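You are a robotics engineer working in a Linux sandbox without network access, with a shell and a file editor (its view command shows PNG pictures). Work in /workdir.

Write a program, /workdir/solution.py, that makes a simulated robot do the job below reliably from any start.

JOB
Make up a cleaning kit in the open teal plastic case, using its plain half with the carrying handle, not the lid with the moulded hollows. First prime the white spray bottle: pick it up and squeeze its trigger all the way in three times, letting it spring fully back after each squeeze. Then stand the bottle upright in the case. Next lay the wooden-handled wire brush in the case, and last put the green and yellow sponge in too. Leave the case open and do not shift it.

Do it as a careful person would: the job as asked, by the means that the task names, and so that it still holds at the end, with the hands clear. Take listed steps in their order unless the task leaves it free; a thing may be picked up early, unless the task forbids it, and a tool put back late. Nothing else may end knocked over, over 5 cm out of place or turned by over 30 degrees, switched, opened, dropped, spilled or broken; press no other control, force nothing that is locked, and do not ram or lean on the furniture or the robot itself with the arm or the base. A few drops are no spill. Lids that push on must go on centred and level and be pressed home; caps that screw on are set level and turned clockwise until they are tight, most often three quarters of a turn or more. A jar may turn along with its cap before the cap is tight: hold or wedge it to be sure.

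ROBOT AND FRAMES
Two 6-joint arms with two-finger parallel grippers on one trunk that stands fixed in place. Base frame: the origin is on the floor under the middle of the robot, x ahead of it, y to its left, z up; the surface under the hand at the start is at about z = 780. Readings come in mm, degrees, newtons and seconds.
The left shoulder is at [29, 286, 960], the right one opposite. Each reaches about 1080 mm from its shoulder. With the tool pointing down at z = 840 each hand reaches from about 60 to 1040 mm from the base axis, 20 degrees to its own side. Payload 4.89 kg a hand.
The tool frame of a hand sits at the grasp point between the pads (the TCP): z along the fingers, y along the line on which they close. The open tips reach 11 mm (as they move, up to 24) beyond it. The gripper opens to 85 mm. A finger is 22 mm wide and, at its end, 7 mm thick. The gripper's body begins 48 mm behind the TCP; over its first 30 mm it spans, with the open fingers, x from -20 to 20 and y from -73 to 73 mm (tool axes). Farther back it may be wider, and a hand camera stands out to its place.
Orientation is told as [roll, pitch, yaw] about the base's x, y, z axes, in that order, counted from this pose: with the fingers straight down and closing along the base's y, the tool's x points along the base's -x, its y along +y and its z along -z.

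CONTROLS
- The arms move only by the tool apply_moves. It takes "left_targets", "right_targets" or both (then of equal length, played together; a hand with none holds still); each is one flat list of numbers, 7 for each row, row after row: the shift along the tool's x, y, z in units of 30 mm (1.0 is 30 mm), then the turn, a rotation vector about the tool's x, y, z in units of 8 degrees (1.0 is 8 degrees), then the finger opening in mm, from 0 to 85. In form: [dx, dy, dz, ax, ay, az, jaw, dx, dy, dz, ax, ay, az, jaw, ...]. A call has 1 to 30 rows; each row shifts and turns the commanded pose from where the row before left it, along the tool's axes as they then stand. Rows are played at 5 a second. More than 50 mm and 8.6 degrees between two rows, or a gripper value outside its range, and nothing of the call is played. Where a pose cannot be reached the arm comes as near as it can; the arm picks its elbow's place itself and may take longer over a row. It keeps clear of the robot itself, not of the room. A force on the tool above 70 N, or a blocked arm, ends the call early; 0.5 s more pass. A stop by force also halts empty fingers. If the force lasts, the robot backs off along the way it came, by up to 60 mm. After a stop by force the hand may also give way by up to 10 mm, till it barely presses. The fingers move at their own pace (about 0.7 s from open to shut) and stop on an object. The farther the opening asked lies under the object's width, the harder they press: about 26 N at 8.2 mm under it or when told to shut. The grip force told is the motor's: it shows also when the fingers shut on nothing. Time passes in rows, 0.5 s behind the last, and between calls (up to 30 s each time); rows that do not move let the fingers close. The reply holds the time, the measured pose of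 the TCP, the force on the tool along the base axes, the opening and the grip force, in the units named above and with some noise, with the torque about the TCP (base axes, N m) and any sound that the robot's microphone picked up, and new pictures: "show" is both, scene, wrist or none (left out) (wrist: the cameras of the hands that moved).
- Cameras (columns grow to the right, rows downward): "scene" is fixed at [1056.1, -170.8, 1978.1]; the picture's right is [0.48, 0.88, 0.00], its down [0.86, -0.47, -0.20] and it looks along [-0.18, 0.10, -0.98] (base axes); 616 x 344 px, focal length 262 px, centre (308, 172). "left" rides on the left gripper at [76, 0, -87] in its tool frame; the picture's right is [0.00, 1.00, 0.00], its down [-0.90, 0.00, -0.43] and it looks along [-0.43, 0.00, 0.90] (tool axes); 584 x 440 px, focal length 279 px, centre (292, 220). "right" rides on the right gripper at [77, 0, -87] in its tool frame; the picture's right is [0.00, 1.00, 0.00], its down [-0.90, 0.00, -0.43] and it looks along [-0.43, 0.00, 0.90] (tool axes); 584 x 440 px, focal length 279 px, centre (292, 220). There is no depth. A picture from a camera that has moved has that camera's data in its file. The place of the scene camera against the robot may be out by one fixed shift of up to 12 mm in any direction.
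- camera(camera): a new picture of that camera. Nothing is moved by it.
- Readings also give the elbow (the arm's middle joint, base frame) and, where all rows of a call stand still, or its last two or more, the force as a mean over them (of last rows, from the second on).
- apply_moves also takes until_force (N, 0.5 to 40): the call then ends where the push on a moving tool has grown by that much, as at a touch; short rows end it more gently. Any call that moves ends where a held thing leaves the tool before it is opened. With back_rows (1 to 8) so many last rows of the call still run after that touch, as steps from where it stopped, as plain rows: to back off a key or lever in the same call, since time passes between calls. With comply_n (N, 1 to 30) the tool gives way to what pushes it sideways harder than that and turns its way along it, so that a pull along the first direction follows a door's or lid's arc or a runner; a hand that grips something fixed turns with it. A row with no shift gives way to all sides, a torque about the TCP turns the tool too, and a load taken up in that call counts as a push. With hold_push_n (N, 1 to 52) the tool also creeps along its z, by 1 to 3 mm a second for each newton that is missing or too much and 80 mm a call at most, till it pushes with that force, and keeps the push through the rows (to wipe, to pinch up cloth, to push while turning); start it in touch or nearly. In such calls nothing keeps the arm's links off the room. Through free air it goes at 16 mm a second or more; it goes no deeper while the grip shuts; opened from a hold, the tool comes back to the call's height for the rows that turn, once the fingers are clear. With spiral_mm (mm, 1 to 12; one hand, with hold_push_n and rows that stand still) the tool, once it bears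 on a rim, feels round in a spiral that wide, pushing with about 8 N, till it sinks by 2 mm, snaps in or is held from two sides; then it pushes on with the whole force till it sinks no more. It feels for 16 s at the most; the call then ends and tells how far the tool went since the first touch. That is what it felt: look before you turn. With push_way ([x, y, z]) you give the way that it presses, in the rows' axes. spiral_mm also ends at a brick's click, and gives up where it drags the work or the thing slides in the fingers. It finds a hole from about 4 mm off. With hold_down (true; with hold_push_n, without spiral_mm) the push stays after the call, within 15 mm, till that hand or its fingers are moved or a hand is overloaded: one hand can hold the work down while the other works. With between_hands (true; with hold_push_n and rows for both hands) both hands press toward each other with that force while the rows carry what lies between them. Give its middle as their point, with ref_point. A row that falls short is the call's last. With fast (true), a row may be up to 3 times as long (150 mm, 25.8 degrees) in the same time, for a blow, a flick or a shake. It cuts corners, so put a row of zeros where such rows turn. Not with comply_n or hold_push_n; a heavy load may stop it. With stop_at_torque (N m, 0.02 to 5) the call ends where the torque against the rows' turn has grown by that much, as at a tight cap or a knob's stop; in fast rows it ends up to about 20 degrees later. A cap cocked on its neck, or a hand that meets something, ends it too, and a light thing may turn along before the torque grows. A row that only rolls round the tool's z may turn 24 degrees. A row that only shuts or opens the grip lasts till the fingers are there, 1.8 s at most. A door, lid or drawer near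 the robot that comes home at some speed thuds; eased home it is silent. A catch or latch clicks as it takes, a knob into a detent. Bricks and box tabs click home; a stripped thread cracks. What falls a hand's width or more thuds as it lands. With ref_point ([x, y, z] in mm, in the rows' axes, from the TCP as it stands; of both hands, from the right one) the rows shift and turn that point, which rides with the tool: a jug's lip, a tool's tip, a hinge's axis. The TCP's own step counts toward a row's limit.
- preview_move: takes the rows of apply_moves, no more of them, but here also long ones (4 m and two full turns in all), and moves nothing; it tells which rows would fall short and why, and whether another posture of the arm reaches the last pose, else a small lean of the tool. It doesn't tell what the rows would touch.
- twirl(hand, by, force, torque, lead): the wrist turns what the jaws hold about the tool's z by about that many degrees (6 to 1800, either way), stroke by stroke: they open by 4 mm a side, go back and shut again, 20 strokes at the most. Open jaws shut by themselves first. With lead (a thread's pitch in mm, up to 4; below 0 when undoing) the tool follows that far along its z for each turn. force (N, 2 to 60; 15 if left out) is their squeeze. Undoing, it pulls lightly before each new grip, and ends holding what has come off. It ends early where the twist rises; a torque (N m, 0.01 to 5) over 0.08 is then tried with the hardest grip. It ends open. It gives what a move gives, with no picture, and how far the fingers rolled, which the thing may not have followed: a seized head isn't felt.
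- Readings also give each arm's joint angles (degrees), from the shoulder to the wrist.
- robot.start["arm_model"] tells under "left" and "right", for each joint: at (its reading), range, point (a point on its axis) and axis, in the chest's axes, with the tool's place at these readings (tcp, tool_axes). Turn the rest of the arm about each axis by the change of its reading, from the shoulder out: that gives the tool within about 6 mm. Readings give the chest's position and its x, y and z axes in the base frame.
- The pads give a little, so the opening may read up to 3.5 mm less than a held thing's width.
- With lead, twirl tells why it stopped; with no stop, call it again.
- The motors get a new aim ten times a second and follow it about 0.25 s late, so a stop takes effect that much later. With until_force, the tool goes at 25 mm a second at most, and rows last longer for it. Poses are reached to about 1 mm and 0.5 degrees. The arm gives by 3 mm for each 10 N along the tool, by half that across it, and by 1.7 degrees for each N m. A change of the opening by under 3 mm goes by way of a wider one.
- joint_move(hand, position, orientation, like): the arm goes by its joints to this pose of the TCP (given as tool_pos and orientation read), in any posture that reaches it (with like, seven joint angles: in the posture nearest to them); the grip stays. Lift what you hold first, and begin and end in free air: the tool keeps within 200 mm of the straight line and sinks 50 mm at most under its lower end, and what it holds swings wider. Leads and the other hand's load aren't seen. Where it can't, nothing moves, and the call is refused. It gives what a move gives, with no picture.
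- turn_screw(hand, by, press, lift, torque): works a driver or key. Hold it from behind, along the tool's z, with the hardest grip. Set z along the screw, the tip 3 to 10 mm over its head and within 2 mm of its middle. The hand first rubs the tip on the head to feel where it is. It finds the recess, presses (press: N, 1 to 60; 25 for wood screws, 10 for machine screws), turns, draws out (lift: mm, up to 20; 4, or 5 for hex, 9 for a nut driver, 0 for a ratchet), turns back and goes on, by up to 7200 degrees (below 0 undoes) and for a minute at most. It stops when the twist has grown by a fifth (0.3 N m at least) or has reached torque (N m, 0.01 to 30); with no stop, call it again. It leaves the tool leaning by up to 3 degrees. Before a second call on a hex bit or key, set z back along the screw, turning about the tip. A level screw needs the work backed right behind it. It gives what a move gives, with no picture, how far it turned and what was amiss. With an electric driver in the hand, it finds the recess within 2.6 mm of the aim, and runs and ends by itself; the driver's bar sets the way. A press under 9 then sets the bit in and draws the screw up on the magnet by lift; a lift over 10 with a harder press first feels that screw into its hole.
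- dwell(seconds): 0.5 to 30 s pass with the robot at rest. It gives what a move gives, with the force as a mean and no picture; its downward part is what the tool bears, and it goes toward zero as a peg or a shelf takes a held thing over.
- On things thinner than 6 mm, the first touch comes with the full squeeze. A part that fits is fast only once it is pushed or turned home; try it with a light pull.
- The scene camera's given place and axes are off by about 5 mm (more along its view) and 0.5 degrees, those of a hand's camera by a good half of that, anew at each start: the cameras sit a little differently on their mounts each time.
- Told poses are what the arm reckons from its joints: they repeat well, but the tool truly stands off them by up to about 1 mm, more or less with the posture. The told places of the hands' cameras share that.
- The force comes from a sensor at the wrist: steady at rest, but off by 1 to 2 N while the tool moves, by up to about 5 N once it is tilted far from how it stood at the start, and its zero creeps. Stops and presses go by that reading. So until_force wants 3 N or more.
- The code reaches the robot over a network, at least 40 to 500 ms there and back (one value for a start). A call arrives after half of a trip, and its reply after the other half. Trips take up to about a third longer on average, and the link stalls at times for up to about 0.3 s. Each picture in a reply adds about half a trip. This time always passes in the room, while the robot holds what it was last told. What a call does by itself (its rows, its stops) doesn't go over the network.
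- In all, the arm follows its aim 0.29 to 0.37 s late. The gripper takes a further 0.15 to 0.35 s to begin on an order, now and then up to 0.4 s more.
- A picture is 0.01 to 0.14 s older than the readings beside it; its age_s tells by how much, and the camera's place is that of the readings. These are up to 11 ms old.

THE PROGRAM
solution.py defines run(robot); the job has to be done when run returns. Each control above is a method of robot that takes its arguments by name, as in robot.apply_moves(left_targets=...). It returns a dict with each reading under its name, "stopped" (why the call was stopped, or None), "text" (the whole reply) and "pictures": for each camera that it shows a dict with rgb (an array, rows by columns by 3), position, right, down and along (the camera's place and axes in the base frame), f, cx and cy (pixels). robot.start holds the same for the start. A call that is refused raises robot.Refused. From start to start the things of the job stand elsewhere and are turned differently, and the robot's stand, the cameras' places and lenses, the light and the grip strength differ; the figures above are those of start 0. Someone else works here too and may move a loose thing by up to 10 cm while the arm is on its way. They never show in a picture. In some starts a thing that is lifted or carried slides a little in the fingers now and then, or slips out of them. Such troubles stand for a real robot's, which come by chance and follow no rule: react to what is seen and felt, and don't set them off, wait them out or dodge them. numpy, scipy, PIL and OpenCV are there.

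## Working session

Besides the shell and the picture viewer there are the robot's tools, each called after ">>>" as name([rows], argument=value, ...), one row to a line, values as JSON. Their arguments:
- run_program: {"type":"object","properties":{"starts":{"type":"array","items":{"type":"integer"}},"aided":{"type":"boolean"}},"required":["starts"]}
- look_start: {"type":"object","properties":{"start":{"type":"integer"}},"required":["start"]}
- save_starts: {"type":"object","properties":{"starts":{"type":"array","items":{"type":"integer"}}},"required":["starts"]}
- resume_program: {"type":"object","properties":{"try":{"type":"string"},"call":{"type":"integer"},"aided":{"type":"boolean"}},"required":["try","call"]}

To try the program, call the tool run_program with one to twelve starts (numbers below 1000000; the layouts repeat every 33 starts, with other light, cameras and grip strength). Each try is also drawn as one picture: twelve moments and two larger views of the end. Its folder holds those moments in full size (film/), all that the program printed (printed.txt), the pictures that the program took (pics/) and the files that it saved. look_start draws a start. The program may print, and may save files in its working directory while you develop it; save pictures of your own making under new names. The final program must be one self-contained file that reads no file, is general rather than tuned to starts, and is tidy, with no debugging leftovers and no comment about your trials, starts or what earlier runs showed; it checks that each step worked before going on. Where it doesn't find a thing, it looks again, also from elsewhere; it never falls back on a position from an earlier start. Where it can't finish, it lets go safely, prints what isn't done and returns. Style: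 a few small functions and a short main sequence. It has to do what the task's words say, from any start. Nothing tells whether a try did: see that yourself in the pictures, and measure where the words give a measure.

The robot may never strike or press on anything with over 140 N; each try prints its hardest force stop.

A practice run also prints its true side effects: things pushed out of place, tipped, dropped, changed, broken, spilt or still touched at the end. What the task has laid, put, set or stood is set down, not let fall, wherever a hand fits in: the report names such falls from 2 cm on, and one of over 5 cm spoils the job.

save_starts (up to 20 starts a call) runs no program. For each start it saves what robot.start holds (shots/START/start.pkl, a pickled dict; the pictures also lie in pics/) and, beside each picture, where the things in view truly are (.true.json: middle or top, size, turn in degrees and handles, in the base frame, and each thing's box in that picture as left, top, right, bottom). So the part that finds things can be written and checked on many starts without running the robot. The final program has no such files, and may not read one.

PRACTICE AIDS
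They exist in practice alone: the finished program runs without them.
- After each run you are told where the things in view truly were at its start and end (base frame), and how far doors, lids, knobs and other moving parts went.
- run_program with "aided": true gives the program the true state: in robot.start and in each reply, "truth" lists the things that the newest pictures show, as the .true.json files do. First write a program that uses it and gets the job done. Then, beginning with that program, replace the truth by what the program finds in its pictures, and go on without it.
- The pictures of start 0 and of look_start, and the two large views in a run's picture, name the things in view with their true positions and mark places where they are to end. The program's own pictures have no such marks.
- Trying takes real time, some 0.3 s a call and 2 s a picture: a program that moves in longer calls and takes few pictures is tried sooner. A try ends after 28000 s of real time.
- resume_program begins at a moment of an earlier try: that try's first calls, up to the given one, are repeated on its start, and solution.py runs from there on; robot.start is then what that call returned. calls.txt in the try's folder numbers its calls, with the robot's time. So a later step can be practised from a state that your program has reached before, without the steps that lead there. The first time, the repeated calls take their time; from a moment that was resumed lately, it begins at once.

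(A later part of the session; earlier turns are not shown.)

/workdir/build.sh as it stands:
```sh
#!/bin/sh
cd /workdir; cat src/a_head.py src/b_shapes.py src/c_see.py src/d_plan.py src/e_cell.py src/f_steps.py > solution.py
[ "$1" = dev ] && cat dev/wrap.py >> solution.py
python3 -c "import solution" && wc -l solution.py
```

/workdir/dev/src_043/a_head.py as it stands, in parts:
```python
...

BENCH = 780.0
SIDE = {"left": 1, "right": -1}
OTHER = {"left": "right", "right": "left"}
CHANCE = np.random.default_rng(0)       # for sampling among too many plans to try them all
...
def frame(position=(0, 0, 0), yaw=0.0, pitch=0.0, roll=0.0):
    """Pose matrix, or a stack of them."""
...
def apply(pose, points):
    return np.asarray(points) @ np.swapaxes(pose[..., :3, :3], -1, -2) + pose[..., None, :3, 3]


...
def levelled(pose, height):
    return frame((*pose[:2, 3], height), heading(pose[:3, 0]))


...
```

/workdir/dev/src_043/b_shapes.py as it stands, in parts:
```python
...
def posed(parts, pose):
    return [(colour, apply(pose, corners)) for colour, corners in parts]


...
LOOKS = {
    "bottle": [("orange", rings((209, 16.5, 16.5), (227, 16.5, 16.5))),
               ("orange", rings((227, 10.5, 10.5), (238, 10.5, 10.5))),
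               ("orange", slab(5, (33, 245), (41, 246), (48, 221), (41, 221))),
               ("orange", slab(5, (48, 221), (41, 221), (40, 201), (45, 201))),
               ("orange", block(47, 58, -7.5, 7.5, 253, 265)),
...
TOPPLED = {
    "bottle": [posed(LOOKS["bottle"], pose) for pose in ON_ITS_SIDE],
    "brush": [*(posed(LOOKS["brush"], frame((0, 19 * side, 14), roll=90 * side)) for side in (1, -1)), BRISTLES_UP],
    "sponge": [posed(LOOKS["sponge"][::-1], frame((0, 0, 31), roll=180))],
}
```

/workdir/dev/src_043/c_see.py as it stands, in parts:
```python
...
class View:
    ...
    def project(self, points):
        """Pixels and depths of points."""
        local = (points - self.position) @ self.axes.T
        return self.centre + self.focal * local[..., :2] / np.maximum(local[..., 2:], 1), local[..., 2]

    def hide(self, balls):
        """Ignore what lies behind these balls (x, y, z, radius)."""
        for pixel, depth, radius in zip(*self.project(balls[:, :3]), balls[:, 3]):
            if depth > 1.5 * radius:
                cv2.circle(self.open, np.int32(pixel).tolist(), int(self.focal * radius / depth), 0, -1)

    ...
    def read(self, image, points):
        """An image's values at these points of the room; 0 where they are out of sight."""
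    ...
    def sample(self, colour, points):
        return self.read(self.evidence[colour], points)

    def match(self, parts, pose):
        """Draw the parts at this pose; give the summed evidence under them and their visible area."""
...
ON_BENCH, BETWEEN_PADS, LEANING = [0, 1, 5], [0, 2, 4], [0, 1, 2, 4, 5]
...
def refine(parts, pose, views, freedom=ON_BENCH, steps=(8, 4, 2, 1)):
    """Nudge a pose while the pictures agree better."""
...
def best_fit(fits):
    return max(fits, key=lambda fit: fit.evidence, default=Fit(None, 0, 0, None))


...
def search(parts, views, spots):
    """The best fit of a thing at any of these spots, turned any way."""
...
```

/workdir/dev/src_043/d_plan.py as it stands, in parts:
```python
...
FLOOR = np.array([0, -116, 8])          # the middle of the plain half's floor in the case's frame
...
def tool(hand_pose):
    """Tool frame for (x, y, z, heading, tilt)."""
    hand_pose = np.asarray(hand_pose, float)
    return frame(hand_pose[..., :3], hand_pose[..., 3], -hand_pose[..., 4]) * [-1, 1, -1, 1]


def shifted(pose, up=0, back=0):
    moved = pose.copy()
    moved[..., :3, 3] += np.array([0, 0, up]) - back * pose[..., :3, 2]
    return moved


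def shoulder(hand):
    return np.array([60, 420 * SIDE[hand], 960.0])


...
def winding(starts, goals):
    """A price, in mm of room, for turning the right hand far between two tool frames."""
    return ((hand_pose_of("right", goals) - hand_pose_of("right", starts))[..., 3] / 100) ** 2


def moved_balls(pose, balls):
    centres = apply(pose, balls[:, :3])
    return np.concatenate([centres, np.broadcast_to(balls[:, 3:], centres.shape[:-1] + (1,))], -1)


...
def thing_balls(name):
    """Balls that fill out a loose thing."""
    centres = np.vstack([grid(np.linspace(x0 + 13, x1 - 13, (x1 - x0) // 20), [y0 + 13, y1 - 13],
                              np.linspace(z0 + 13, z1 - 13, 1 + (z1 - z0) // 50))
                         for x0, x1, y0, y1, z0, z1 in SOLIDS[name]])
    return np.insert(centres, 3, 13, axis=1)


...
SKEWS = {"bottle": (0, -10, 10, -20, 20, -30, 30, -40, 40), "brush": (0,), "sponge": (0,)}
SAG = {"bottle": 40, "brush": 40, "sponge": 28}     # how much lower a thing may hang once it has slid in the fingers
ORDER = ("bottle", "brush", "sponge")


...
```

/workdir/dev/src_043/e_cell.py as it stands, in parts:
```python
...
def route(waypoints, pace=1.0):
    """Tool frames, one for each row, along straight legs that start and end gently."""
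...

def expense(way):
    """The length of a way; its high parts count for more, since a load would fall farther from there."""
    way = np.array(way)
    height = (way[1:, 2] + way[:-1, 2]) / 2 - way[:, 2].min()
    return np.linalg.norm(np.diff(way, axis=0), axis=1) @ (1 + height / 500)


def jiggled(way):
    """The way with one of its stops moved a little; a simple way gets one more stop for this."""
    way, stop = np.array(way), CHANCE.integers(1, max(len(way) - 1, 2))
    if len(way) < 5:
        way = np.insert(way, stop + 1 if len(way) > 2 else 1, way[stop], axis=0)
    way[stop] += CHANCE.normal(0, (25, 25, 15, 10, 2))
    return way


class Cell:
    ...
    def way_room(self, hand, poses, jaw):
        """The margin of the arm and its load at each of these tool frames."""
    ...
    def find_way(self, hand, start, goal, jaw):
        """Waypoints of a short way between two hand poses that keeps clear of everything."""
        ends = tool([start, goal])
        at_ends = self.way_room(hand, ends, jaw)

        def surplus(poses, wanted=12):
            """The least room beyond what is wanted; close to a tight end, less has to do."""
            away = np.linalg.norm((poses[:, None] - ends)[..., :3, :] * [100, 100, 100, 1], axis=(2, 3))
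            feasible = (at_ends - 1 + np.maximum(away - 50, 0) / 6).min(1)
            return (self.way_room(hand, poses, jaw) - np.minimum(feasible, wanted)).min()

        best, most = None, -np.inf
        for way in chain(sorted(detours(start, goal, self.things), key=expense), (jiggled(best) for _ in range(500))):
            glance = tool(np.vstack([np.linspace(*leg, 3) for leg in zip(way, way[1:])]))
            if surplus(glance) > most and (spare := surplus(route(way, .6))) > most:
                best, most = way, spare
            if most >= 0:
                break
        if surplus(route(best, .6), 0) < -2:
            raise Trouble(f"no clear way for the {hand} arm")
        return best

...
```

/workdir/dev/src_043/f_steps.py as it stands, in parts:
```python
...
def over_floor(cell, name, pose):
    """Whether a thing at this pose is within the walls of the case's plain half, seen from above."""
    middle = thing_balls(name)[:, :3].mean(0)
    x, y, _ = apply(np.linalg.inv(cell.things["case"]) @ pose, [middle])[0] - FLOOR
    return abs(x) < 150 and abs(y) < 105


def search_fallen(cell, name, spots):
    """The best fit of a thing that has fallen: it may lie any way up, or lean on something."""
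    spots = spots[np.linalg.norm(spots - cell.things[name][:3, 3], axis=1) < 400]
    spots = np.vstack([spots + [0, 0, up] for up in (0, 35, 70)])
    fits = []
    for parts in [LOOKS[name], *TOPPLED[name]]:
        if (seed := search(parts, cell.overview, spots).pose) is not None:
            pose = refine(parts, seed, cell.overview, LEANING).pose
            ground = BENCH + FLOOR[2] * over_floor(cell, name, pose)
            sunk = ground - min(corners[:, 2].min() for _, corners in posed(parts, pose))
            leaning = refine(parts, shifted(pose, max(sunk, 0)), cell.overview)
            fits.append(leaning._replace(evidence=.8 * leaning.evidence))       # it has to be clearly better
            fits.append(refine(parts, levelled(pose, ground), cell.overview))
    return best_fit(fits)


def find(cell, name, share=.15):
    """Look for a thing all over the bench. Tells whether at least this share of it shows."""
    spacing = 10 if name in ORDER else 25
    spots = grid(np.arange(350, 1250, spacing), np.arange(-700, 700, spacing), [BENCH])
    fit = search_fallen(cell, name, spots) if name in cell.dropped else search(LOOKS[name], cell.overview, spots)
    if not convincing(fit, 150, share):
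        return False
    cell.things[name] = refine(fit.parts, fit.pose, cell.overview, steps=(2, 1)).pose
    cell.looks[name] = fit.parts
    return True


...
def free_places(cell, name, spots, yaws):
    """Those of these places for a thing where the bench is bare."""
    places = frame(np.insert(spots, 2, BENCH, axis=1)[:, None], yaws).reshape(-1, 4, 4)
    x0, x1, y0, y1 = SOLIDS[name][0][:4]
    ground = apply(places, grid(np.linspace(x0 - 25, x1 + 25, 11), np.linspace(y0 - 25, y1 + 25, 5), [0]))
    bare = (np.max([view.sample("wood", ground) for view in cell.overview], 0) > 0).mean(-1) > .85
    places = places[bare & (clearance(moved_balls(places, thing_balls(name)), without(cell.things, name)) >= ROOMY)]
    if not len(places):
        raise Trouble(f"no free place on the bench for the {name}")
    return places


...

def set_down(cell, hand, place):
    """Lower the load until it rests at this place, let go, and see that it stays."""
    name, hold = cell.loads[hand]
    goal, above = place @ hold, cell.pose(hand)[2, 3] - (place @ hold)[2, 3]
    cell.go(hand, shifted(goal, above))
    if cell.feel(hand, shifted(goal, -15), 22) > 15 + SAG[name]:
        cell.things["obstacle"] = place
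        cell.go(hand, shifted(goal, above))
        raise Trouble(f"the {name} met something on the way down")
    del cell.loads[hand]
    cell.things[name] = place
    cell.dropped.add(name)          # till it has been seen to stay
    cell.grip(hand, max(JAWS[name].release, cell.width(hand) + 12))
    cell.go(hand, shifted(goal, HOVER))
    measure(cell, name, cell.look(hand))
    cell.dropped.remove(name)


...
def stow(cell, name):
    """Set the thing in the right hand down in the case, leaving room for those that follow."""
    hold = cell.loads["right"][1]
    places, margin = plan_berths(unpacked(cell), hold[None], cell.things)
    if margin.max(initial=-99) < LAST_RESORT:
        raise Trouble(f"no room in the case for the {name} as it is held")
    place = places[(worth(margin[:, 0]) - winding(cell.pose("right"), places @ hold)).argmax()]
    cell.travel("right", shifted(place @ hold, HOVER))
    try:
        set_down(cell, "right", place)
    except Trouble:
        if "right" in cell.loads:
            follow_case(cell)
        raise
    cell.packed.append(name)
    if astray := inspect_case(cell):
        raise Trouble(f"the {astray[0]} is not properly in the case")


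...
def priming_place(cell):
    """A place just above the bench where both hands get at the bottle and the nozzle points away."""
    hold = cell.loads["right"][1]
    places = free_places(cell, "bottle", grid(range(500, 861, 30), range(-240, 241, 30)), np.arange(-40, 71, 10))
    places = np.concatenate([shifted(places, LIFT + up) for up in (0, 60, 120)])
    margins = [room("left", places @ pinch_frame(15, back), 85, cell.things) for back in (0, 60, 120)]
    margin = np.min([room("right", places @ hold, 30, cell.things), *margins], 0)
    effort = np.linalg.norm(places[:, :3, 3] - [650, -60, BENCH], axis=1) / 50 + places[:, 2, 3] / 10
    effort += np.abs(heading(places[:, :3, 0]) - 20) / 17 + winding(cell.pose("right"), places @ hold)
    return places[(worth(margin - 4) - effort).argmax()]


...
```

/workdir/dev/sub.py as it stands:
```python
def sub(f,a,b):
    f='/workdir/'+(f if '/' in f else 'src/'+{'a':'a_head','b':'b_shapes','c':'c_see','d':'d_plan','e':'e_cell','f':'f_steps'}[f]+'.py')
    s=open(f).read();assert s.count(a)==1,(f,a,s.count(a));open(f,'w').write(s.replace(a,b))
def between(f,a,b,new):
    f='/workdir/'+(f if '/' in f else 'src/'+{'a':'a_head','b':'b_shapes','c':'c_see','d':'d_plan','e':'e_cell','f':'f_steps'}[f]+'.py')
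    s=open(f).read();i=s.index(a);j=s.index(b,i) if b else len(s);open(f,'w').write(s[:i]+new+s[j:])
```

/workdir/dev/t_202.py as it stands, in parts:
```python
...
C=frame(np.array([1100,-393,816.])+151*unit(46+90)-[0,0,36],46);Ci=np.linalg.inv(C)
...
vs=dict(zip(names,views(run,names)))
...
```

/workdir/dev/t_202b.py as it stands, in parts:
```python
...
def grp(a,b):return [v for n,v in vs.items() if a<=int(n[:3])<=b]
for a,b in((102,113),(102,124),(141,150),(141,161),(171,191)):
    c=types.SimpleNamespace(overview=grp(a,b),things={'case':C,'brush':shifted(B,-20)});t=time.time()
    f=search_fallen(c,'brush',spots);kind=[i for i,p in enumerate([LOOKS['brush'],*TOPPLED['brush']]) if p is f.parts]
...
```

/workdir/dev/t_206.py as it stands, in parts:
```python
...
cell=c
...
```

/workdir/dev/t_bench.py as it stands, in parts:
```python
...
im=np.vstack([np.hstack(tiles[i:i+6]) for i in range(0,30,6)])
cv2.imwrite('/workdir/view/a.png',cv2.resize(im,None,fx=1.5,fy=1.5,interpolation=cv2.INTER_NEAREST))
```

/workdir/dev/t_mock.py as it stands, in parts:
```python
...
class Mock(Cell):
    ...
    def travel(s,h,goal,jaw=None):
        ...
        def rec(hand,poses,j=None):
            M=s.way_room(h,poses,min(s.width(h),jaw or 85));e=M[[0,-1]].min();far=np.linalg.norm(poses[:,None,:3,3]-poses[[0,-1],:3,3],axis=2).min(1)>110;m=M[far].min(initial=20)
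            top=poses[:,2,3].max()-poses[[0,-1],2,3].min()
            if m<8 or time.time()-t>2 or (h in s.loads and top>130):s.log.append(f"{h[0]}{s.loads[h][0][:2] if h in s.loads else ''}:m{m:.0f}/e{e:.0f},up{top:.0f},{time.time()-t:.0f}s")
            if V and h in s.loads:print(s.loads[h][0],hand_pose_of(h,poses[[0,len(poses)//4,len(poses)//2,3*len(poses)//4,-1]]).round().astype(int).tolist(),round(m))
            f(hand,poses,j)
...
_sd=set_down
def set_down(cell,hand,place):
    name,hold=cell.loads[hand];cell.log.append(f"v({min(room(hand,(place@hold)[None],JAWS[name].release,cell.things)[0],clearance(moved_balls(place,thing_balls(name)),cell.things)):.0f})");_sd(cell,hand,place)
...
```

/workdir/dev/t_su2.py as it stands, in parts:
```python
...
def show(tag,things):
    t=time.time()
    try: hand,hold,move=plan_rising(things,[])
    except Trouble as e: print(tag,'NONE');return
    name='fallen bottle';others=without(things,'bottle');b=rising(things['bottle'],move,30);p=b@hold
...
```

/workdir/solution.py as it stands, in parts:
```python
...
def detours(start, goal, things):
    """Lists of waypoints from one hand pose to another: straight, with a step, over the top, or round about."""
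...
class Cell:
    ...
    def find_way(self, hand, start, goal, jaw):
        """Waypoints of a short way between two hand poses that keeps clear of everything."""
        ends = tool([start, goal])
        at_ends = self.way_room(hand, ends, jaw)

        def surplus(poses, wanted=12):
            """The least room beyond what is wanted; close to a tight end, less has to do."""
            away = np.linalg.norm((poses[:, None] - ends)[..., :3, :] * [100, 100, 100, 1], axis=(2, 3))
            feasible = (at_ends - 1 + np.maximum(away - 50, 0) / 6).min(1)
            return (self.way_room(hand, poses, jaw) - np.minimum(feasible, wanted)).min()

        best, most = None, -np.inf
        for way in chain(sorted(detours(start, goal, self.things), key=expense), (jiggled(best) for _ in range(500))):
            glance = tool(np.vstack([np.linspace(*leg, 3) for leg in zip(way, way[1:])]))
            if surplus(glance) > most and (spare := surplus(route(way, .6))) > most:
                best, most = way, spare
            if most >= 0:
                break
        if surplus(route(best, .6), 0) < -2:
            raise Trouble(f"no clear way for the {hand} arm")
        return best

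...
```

```bash
cd /workdir/dev; python3 - <<'E'
from sub import *
# bench wedge
sub('a','''BENCH = 780.0
''','''BENCH = 780.0
BENCH_CORNER = 330.0                    # the bench points at the robot with a corner, about this far ahead
''')
sub('d','''def shoulder(hand):''','''def inland(points):
    """How far points are within the edges of the bench."""
    return (points[..., 0] - np.abs(points[..., 1]) - BENCH_CORNER) / np.sqrt(2)


def shoulder(hand):''')
sub('e','''        """Waypoints of a short way between two hand poses that keeps clear of everything."""
        ends = tool([start, goal])
        at_ends = self.way_room(hand, ends, jaw)
''','''        """Waypoints of a short way between two hand poses that keeps clear of things, and a load over the bench."""
        ends = tool([start, goal])
        at_ends = self.way_room(hand, ends, jaw)
        brink = min(inland(start), inland(goal), 50) - 1 if hand in self.loads else -np.inf
''')
sub('e','''            if surplus(glance) > most and (spare := surplus(route(way, .6))) > most:
''','''            if inland(np.array(way)).min() < brink or surplus(glance) <= most:
                continue
            if (spare := surplus(route(way, .6))) > most:
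''')
sub('f','''    bare = (np.max([view.sample("wood", ground) for view in cell.overview], 0) > 0).mean(-1) > .85
''','''    bare = (np.max([view.sample("wood", ground) for view in cell.overview], 0) > 0).mean(-1) > .85
    bare &= inland(ground).min(-1) > -25
''')
sub('f','''/ 17 + winding(cell.pose("right"), places @ hold)''','''/ 17 + 2 * winding(cell.pose("right"), places @ hold)''')
# early touch
sub('d','''SAG = {"bottle": 40, "brush": 40, "sponge": 28}     # how much lower a thing may hang once it has slid in the fingers
''','''SAG = {"bottle": 40, "brush": 40, "sponge": 28}     # how much lower a thing may hang once it has slid in the fingers
SAG_IN_CASE = {**SAG, "brush": 16}                  # a brush that touches sooner there is propped on a wall
''')
sub('f','''def set_down(cell, hand, place):''','''def set_down(cell, hand, place, sag=SAG):''')
sub('f','''22) > 15 + SAG[name]:''','''22) > 15 + sag[name]:''')
sub('f','''        set_down(cell, "right", place)
    except Trouble:''','''        set_down(cell, "right", place, SAG_IN_CASE)
    except Trouble:''')
between('f','def search_fallen','def find(','''def search_fallen(cell, name, spots):
    """The best fit of a thing that has fallen: it may lie any way up, or lean on something."""
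    last = cell.things[name]
    spots = spots[np.linalg.norm(spots - last[:3, 3], axis=1) < 400]
    spots = np.vstack([spots + [0, 0, up] for up in (0, 35, 70)])
    seeds = [(parts, search(parts, cell.overview, spots).pose) for parts in [LOOKS[name], *TOPPLED[name]]]
    seeds += [(cell.looks[name], last @ frame((0, 0, 20), pitch=pitch)) for pitch in (-20, 20)]
    fits = []
    for parts, seed in seeds:
        if seed is not None:
            pose = refine(parts, seed, cell.overview, LEANING).pose
            ground = BENCH + FLOOR[2] * over_floor(cell, name, pose)
            sunk = ground - min(corners[:, 2].min() for _, corners in posed(parts, pose))
            leaning = refine(parts, shifted(pose, max(sunk, 0)), cell.overview)
            likelihood = .8 if sunk > -20 else .65      # to lean is rare, to be off the ground altogether rarer
            fits.append(leaning._replace(evidence=likelihood * leaning.evidence))
            fits.append(refine(parts, levelled(pose, ground), cell.overview))
    return best_fit(fits)


''')
E
cd ..; ./build.sh; cd dev; sed -i "s/things={'case':C,'brush':shifted(B,-20)})/looks=dict(LOOKS),things={'case':C,'brush':C@frame(FLOOR+[-9,-33,0],177)})/" t_202b.py
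(time python3 t_202b.py 2>&1 | grep -v '^    ') > /tmp/o202.txt 2>&1 &
git diff --stat 2>/dev/null; sed -i '/^cell=c$/,$d' t_206.py; python3 t_206.py 2>&1 | tail -14 | cut -c1-200; wait; cat /tmp/o202.txt
```

```text
1191 solution.py
[ 809.  -40. 1122.  161.  -60.]
[803. -40. 780.] -21.949319431086792
[ 586. -264. 1104.   30.    8.]
[ 453.  -41. 1105.   30.    8.]
place [650. -30. 830.] -29.999999999999996
[ 801.  -39. 1085.  158.  -60.] [ 647.  -28. 1085.  150.  -60.]
[[ 801.  -39. 1085.  158.  -60.]
 [ 647.  -28. 1085.  150.  -60.]] 9
[20. 20. 20. 20. 20. 20. 20. 20. 20.]
{'brush': (array([564., 150.]), np.float64(168.0)), 'sponge': (array([764.,  99.]), np.float64(35.0)), 'case': (array([1052., -500.]), np.float64(-149.0)), 'tester': (array([964., 263.]), np.float64(4
102 113 [1] [-26.2  23.1  81.5] yaw 21.9 pitch -6.0 4612 0.28 | true [-39.4 -36.5  18. ] yaw 175.1 pitch -22.8 5027 0.42 11s
102 124 [1] [-25.6  22.1  82.5] yaw 19.7 pitch -5.1 7805 0.28 | true [-39.7 -35.4  19.2] yaw 176.1 pitch -22.4 8890 0.43 22s
141 150 [3] [-26.1  21.   81. ] yaw 27.7 pitch -0.0 4153 0.25 | true [-39.8 -36.4  19.2] yaw 176.1 pitch -22.4 4385 0.36 11s
141 161 [1] [-22.6  19.8  76.2] yaw 23.0 pitch -7.7 7887 0.29 | true [-38.1 -34.6  19.6] yaw 177.0 pitch -21.5 8177 0.37 20s
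171 191 [1] [-18.4  17.8  78.2] yaw 20.9 pitch -7.7 7346 0.28 | true [-39.4 -36.5  18. ] yaw 175.6 pitch -22.8 8317 0.4 26s

real	1m38.351s
user	1m36.033s
sys	0m2.091s
```

```bash
cd /workdir/dev; cat > t_202c.py <<'E'
src=open('t_202b.py').read().split("for a,b in((102")[0].replace('[:52]','[22:32]')
exec(src)
ov=grp(102,113);print([v.name for v in ov])
bad=C@frame(FLOOR+[-26.2,23.1,81.5],21.9,-6);tr=C@frame(FLOOR+[-39.4,-36.5,18],175.1,-22.8);P=TOPPLED['brush'][0]
tiles=[]
for v in ov:
    print(v.name,np.round(v.match(P,bad)),np.round(v.match(LOOKS['brush'],tr)))
    im=v.pic['rgb'][...,::-1].copy();e=np.dstack([np.uint8((v.evidence['beech']+1)*127)]*3)
    for I in(im,e):
      for parts,pose,col in((P,bad,(0,0,255)),(LOOKS['brush'],tr,(0,255,0))):
        for _,c in parts:cv2.polylines(I,[cv2.convexHull(np.int32(v.project(apply(pose,c))[0]))],True,col,1)
    u=np.int32(v.project(tr[None,:3,3])[0][0]);pad=lambda I:np.pad(I,((300,300),(300,300),(0,0)))[u[1]+300-130:u[1]+300+130,u[0]+300-130:u[0]+300+130]
    tiles.append(np.vstack([pad(im),pad(e)]))
cv2.imwrite('/workdir/view/a.png',np.hstack([t for t in tiles if t.shape[:2]==(520,260)]))
E
python3 t_202c.py
```

```text
[]Traceback (most recent call last):
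  File "/workdir/dev/t_202c.py", line 14, in <module>
    cv2.imwrite('/workdir/view/a.png',np.hstack([t for t in tiles if t.shape[:2]==(520,260)]))
                                      ~~~~~~~~~^^^^^^^^^^^^^^^^^^^^^^^^^^^^^^^^^^^^^^^^^^^^^^
    return _nx.concatenate(arrs, 1, dtype=dtype, casting=casting)
           ~~~~~~~~~~~~~~~^^^^^^^^^^^^^^^^^^^^^^^^^^^^^^^^^^^^^^^
ValueError: need at least one array to concatenate
```

View /workdir/view/a.png

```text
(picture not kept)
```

```bash
cd /workdir/dev; sed -i "s/\[22:32\]/[:26]/" t_202c.py; python3 t_202c.py
```

```text
['102_left', '103_right', '105_scene', '107_right', '110_right', '113_right']
102_left [ 308. 1067.] [  12. 1021.]
103_right [ 957. 1814.] [ 609. 1298.]
105_scene [371. 602.] [ 16. 981.]
107_right [1555. 3471.] [1320. 2479.]
110_right [1050. 4407.] [1456. 2255.]
113_right [2845. 5000.] [1606. 3910.]
```

View /workdir/view/a.png

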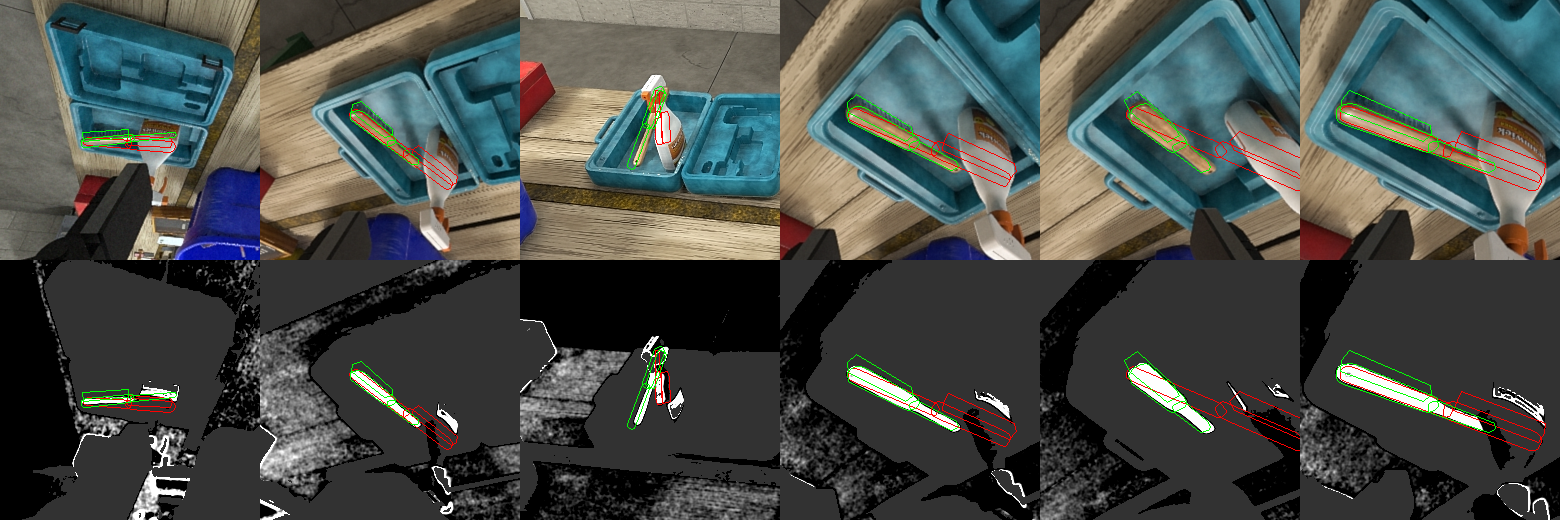

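```bash
cd /workdir/dev; python3 - <<'E'
from sub import *
sub('f','''    last = cell.things[name]
''','''    for view, packed in product(cell.overview, cell.berths):
        view.hide(moved_balls(cell.things[packed], thing_balls(packed) + [0, 0, 0, 8]))
    last = cell.things[name]
''')
E
cd ..; ./build.sh; cd dev
python3 - <<'E'
s=open('t_202b.py').read()
s=s.replace("for a,b in((102","BO=refine(LOOKS['bottle'],search(LOOKS['bottle'],[vs['073_right']],spots+[0,0,8]).pose,[vs['073_right']]).pose;print(show(BO))\nfor a,b in((102").replace("looks=dict(LOOKS),things={","berths={'bottle':0},looks=dict(LOOKS),things={'bottle':BO,")
open('t_202b.py','w').write(s)
E
(time python3 t_202b.py 2>&1 | grep -v '^    ') > /tmp/o202.txt 2>&1 &
timeout 200 python3 t_mock.py 8 4 0 1 2 3 5 6 7 9 10 11 2>&1 | cut -c1-230; wait; cat /tmp/o202.txt
```

```text
1193 solution.py
Traceback (most recent call last):
  File "/workdir/dev/t_mock.py", line 69, in <module>
    for n in map(int,sys.argv[1:]):sim(make(n),n)
                                   ~~~^^^^^^^^^^^
  File "/workdir/dev/t_mock.py", line 65, in sim
    pack(c);r='ok';break
    ~~~~^^^
  File "<string>", line 1176, in pack
  File "<string>", line 1067, in stow
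TypeError: set_down() takes 3 positional arguments but 4 were given
[51.3 55.9  0. ] yaw 2.3 pitch -0.0
102 113 [0] [-39.1 -37.6  24.7] yaw 176.5 pitch -21.8 3943 0.37 | true [-39.3 -36.5  17.9] yaw 176.1 pitch -22.4 5019 0.47 10s
102 124 [0] [-40.  -36.3  25.3] yaw 176.9 pitch -22.0 6918 0.38 | true [-38.1 -34.5  19.6] yaw 177.0 pitch -21.5 8741 0.47 19s
141 150 [0] [-31.9 -33.9  26.5] yaw 179.9 pitch -18.1 3522 0.33 | true [-39.9 -35.4  19.3] yaw 176.1 pitch -22.8 4531 0.43 11s
141 161 [0] [-35.2 -35.5  24.5] yaw 179.2 pitch -19.2 6505 0.34 | true [-38.8 -33.5  21. ] yaw 177.0 pitch -21.9 8225 0.43 26s
171 191 [0] [-35.  -34.9  24.2] yaw 178.9 pitch -20.0 6533 0.36 | true [-39.3 -33.5  20.1] yaw 176.5 pitch -22.4 8288 0.45 22s

real	1m37.419s
user	1m36.327s
sys	0m0.931s
```

```bash
cd /workdir/dev; sed -i 's/^def set_down(cell,hand,place):/def set_down(cell,hand,place,*a):/' t_mock.py
timeout 400 python3 t_mock.py $(seq 0 2 32) $(seq 34 2 64) > /tmp/m0.txt 2>&1 &
timeout 400 python3 t_mock.py $(seq 1 2 31) $(seq 33 2 65) > /tmp/m1.txt 2>&1; wait; cat /tmp/m0.txt /tmp/m1.txt | sort -n | cut -c1-210
```

```text
0 ok 25s Rbo(20) v(15) Rbr(20) rbr:m20/e15,up278,2s v(9) Rsp(20) v(8)
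1 ok 30s Rbo(20) v(11) Lbr(20) v(20) Rbr(20) rbr:m20/e20,up198,1s v(12) Rsp(20) rsp:m-2/e20,up368,3s v(9)
2 ok 26s Lbo~-30(20) v(20) Rbo(20) v(20) Rbr(20) v(8) Rsp(20) v(5)
3 ok 49s Rbo(20) v(12) Lbr(17) v(20) Rbr(20) !no clear way for the r v(20) Rbr(20) !no clear way for the r v(20) Lbr(20) v(20) Rbr(20) rbr:m14/e6,up278,3s v(3) Rsp(20) v(9)
4 ok 17s Rbo(20) rbo:m19/e18,up138,0s v(17) Lbr(20) v(20) Rbr(20) rbr:m16/e10,up198,2s v(6) Rsp(20) v(3)
5 ok 19s Rbo(20) v(20) Rbo(20) v(12) Rbr(20) v(8) Rsp(20) v(10)
6 ok 29s Rbo(20) v(17) Lbr(20) v(20) Rbr(20) v(12) Rsp(20) v(9)
7 ok 24s Rbo~-10(20) v(20) Rbo(20) v(17) Rbr(20) v(11) Rsp(20) v(9)
8 ok 18s Lbo(20) v(20) Rbo(20) v(14) Rbr(20) v(6) Rsp(20) v(9)
9 ok 24s Lbo~20(20) v(20) Rbo(20) v(20) Rbr(20) v(12) Rsp(20) v(9)
10 ok 24s Rbo(20) v(13) Rbr(20) v(12) Rsp(20) v(6)
11 ok 21s Rbo(20) v(11) Rbr(20) v(12) Rsp(20) v(9)
12 ok 24s Rbo(20) v(20) Rbr(20) v(10) Rsp(20) v(7)
13 ok 31s Rbo(20) v(20) Rbr(20) v(12) Rsp(20) v(9)
14 ok 23s Rbo(20) v(13) Rbr(20) v(12) Rsp(20) v(9)
15 ok 26s Lbo(20) v(20) Rbo(20) v(13) Rbr(20) v(14) Rsp(20) v(9)
16 ok 26s Rbo(20) v(20) Rbr(20) v(11) Rsp(20) v(9)
17 ok 28s Lbo~20(20) v(20) Rbo(20) rbo:m18/e19,up138,0s v(17) Rbr(20) rbr:m15/e8,up278,3s v(6) Lsp(16) v(20) Rsp(20) v(9)
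18 ok 27s Lbo~20(20) v(20) Rbo(20) v(17) Rbr(20) v(11) Rsp(20) v(9)
19 ok 25s Rbo(20) v(20) !no clear way for the r Rbo(20) v(15) Rbr(20) v(8) Rsp(20) v(2)
20 ok 25s Lbo~-10(20) v(20) Rbo(20) v(17) Lbr(20) v(20) Rbr(20) v(9) Rsp(20) v(9)
21 ok 19s Rbo~20(20) v(20) Rbo(20) v(10) Rbr(20) v(9) Rsp(20) v(7)
22 ok 29s Lbo~-10(20) v(20) Rbo(20) v(20) Rbr(20) v(12) Rsp(20) v(9)
23 ok 28s Lbo(19) v(20) Rbo(20) v(17) Rbr(20) rbr:m13/e10,up278,2s v(9) Rsp(20) rsp:m12/e20,up169,2s v(6)
24 ok 18s Lbo(20) v(20) Rbo(20) v(14) Rbr(12) v(7) Rsp(20) v(9)
25 ok 26s Lbo~-10(20) v(20) Rbo(20) v(20) Rbr(20) v(10) Rsp(20) v(9)
26 ok 19s Rbo(20) v(13) Rbr(20) v(9) Rsp(20) v(9)
27 ok 27s Lbo(20) v(20) Rbo(20) v(20) Rbr(20) v(12) Rsp(20) v(9)
28 ok 27s Rbo(20) v(13) Lbr(20) v(20) Rbr(20) v(14) Rsp(20) v(9)
29 ok 18s Rbo(20) v(14) Rbr(20) v(5) Rsp(20) v(9)
30 ok 27s Lbo~-10(20) v(20) Rbo(20) v(17) Rbr(20) v(9) Rsp(20) v(9)
```

```bash
cd /workdir/dev; python3 - <<'E'
from sub import *
sub('e','''        """Waypoints of a short way between two hand poses that keeps clear of things, and a load over the bench."""''','''        """Waypoints of a short way between two hand poses that keeps clear of everything."""''')
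sub('e','''        brink = min(inland(start), inland(goal), 50) - 1 if hand in self.loads else -np.inf
''','')
sub('e','''            if inland(np.array(way)).min() < brink or surplus(glance) <= most:
                continue
            if (spare := surplus(route(way, .6))) > most:
''','''            if surplus(glance) > most and (spare := surplus(route(way, .6))) > most:
''')
between('e','def expense','def jiggled','''def expense(way):
    """The length of a way. Parts that are high up or beside the bench count for more, since a load may fall."""
    way = np.array(way)
    height = (way[1:, 2] + way[:-1, 2]) / 2 - way[:, 2].min()
    overhang = np.maximum(-inland(way), 0)
    return np.linalg.norm(np.diff(way, axis=0), axis=1) @ (1 + height / 500 + (overhang[1:] + overhang[:-1]) / 100)


''')
s=open('t_mock.py').read()
s=s.replace("            if m<8 or","            inl=inland(poses[:,:3,3])\n            if h in s.loads and inl.min()<min(inl[0],inl[-1],10)-5:s.log.append(f'OFF{inl.min():.0f}x{(inl<0).sum()}/{len(inl)}')\n            if m<8 or")
open('t_mock.py','w').write(s)
E
timeout 150 python3 t_mock.py 3 0 4 23 > /tmp/m0.txt 2>&1 &
timeout 150 python3 t_mock.py 19 1 17 > /tmp/m1.txt 2>&1; wait; cat /tmp/m0.txt /tmp/m1.txt | sort -n | cut -c1-210
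```

```text
0 ok 22s Rbo(20) v(17) Rbr(20) rbr:m20/e6,up278,3s v(6) Rsp(20) v(9)
1 ok 27s Rbo(20) v(15) Rbr(17) rbr:m13/e12,up198,2s v(9) Rsp(20) v(8)
3 ok 31s Rbo(20) v(18) Rbr(9) OFF-21x10/65 rbr:m20/e-6,up278,4s v(9) Rsp(20) v(6)
4 ok 15s Rbo(20) rbo:m20/e16,up138,0s v(15) Lbr(20) v(20) Rbr(20) v(6) Rsp(20) rsp:m20/e4,up138,0s v(3)
17 ok 32s Lbo~20(20) v(20) Rbo(20) v(18) Rbr(20) rbr:m17/e17,up278,3s v(11) Rsp(5) v(6)
19 ok 23s Rbo(20) v(20) r:m10/e20,up0,6s Rbo(20) v(10) Rbr(20) v(7) Rsp(20) v(4)
23 ok 29s Lbo(19) v(20) Rbo(20) v(20) Rbr(20) v(12) Rsp(20) v(9)
```

```bash
cd /workdir/dev; python3 - <<'E'
from sub import *
between('e','def expense','def jiggled','''def expense(way, loaded):
    """The length of a way. Parts that are high up or beside the bench count for more, since a load may fall."""
    way = np.array(way)
    height = (way[1:, 2] + way[:-1, 2]) / 2 - way[:, 2].min()
    overhang = loaded * np.maximum(-inland(way), 0)
    return np.linalg.norm(np.diff(way, axis=0), axis=1) @ (1 + height / 500 + (overhang[1:] + overhang[:-1]) / 100)


''')
sub('e','''        best, most = None, -np.inf
        for way in chain(sorted(detours(start, goal, self.things), key=expense), (jiggled(best) for _ in range(500))):
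''','''        ways = sorted(detours(start, goal, self.things), key=lambda way: expense(way, hand in self.loads))
        best, most = None, -np.inf
        for way in chain(ways, (jiggled(best) for _ in range(500))):
''')
E
cd ..; ./build.sh; awk 'length>120' solution.py; cp solution.py dev/sol_044.py; rm -rf dev/src_044; cp -r src dev/src_044; cd dev; python3 t_mock.py 8 | cut -c1-200; diff sol_043.py sol_044.py | grep -c '^[<>]'
```

```text
1192 solution.py
8 ok 20s Lbo(20) v(20) Rbo(20) v(10) Rbr(20) rbr:m20/e18,up138,1s v(9) Rsp(20) v(7)
40
```

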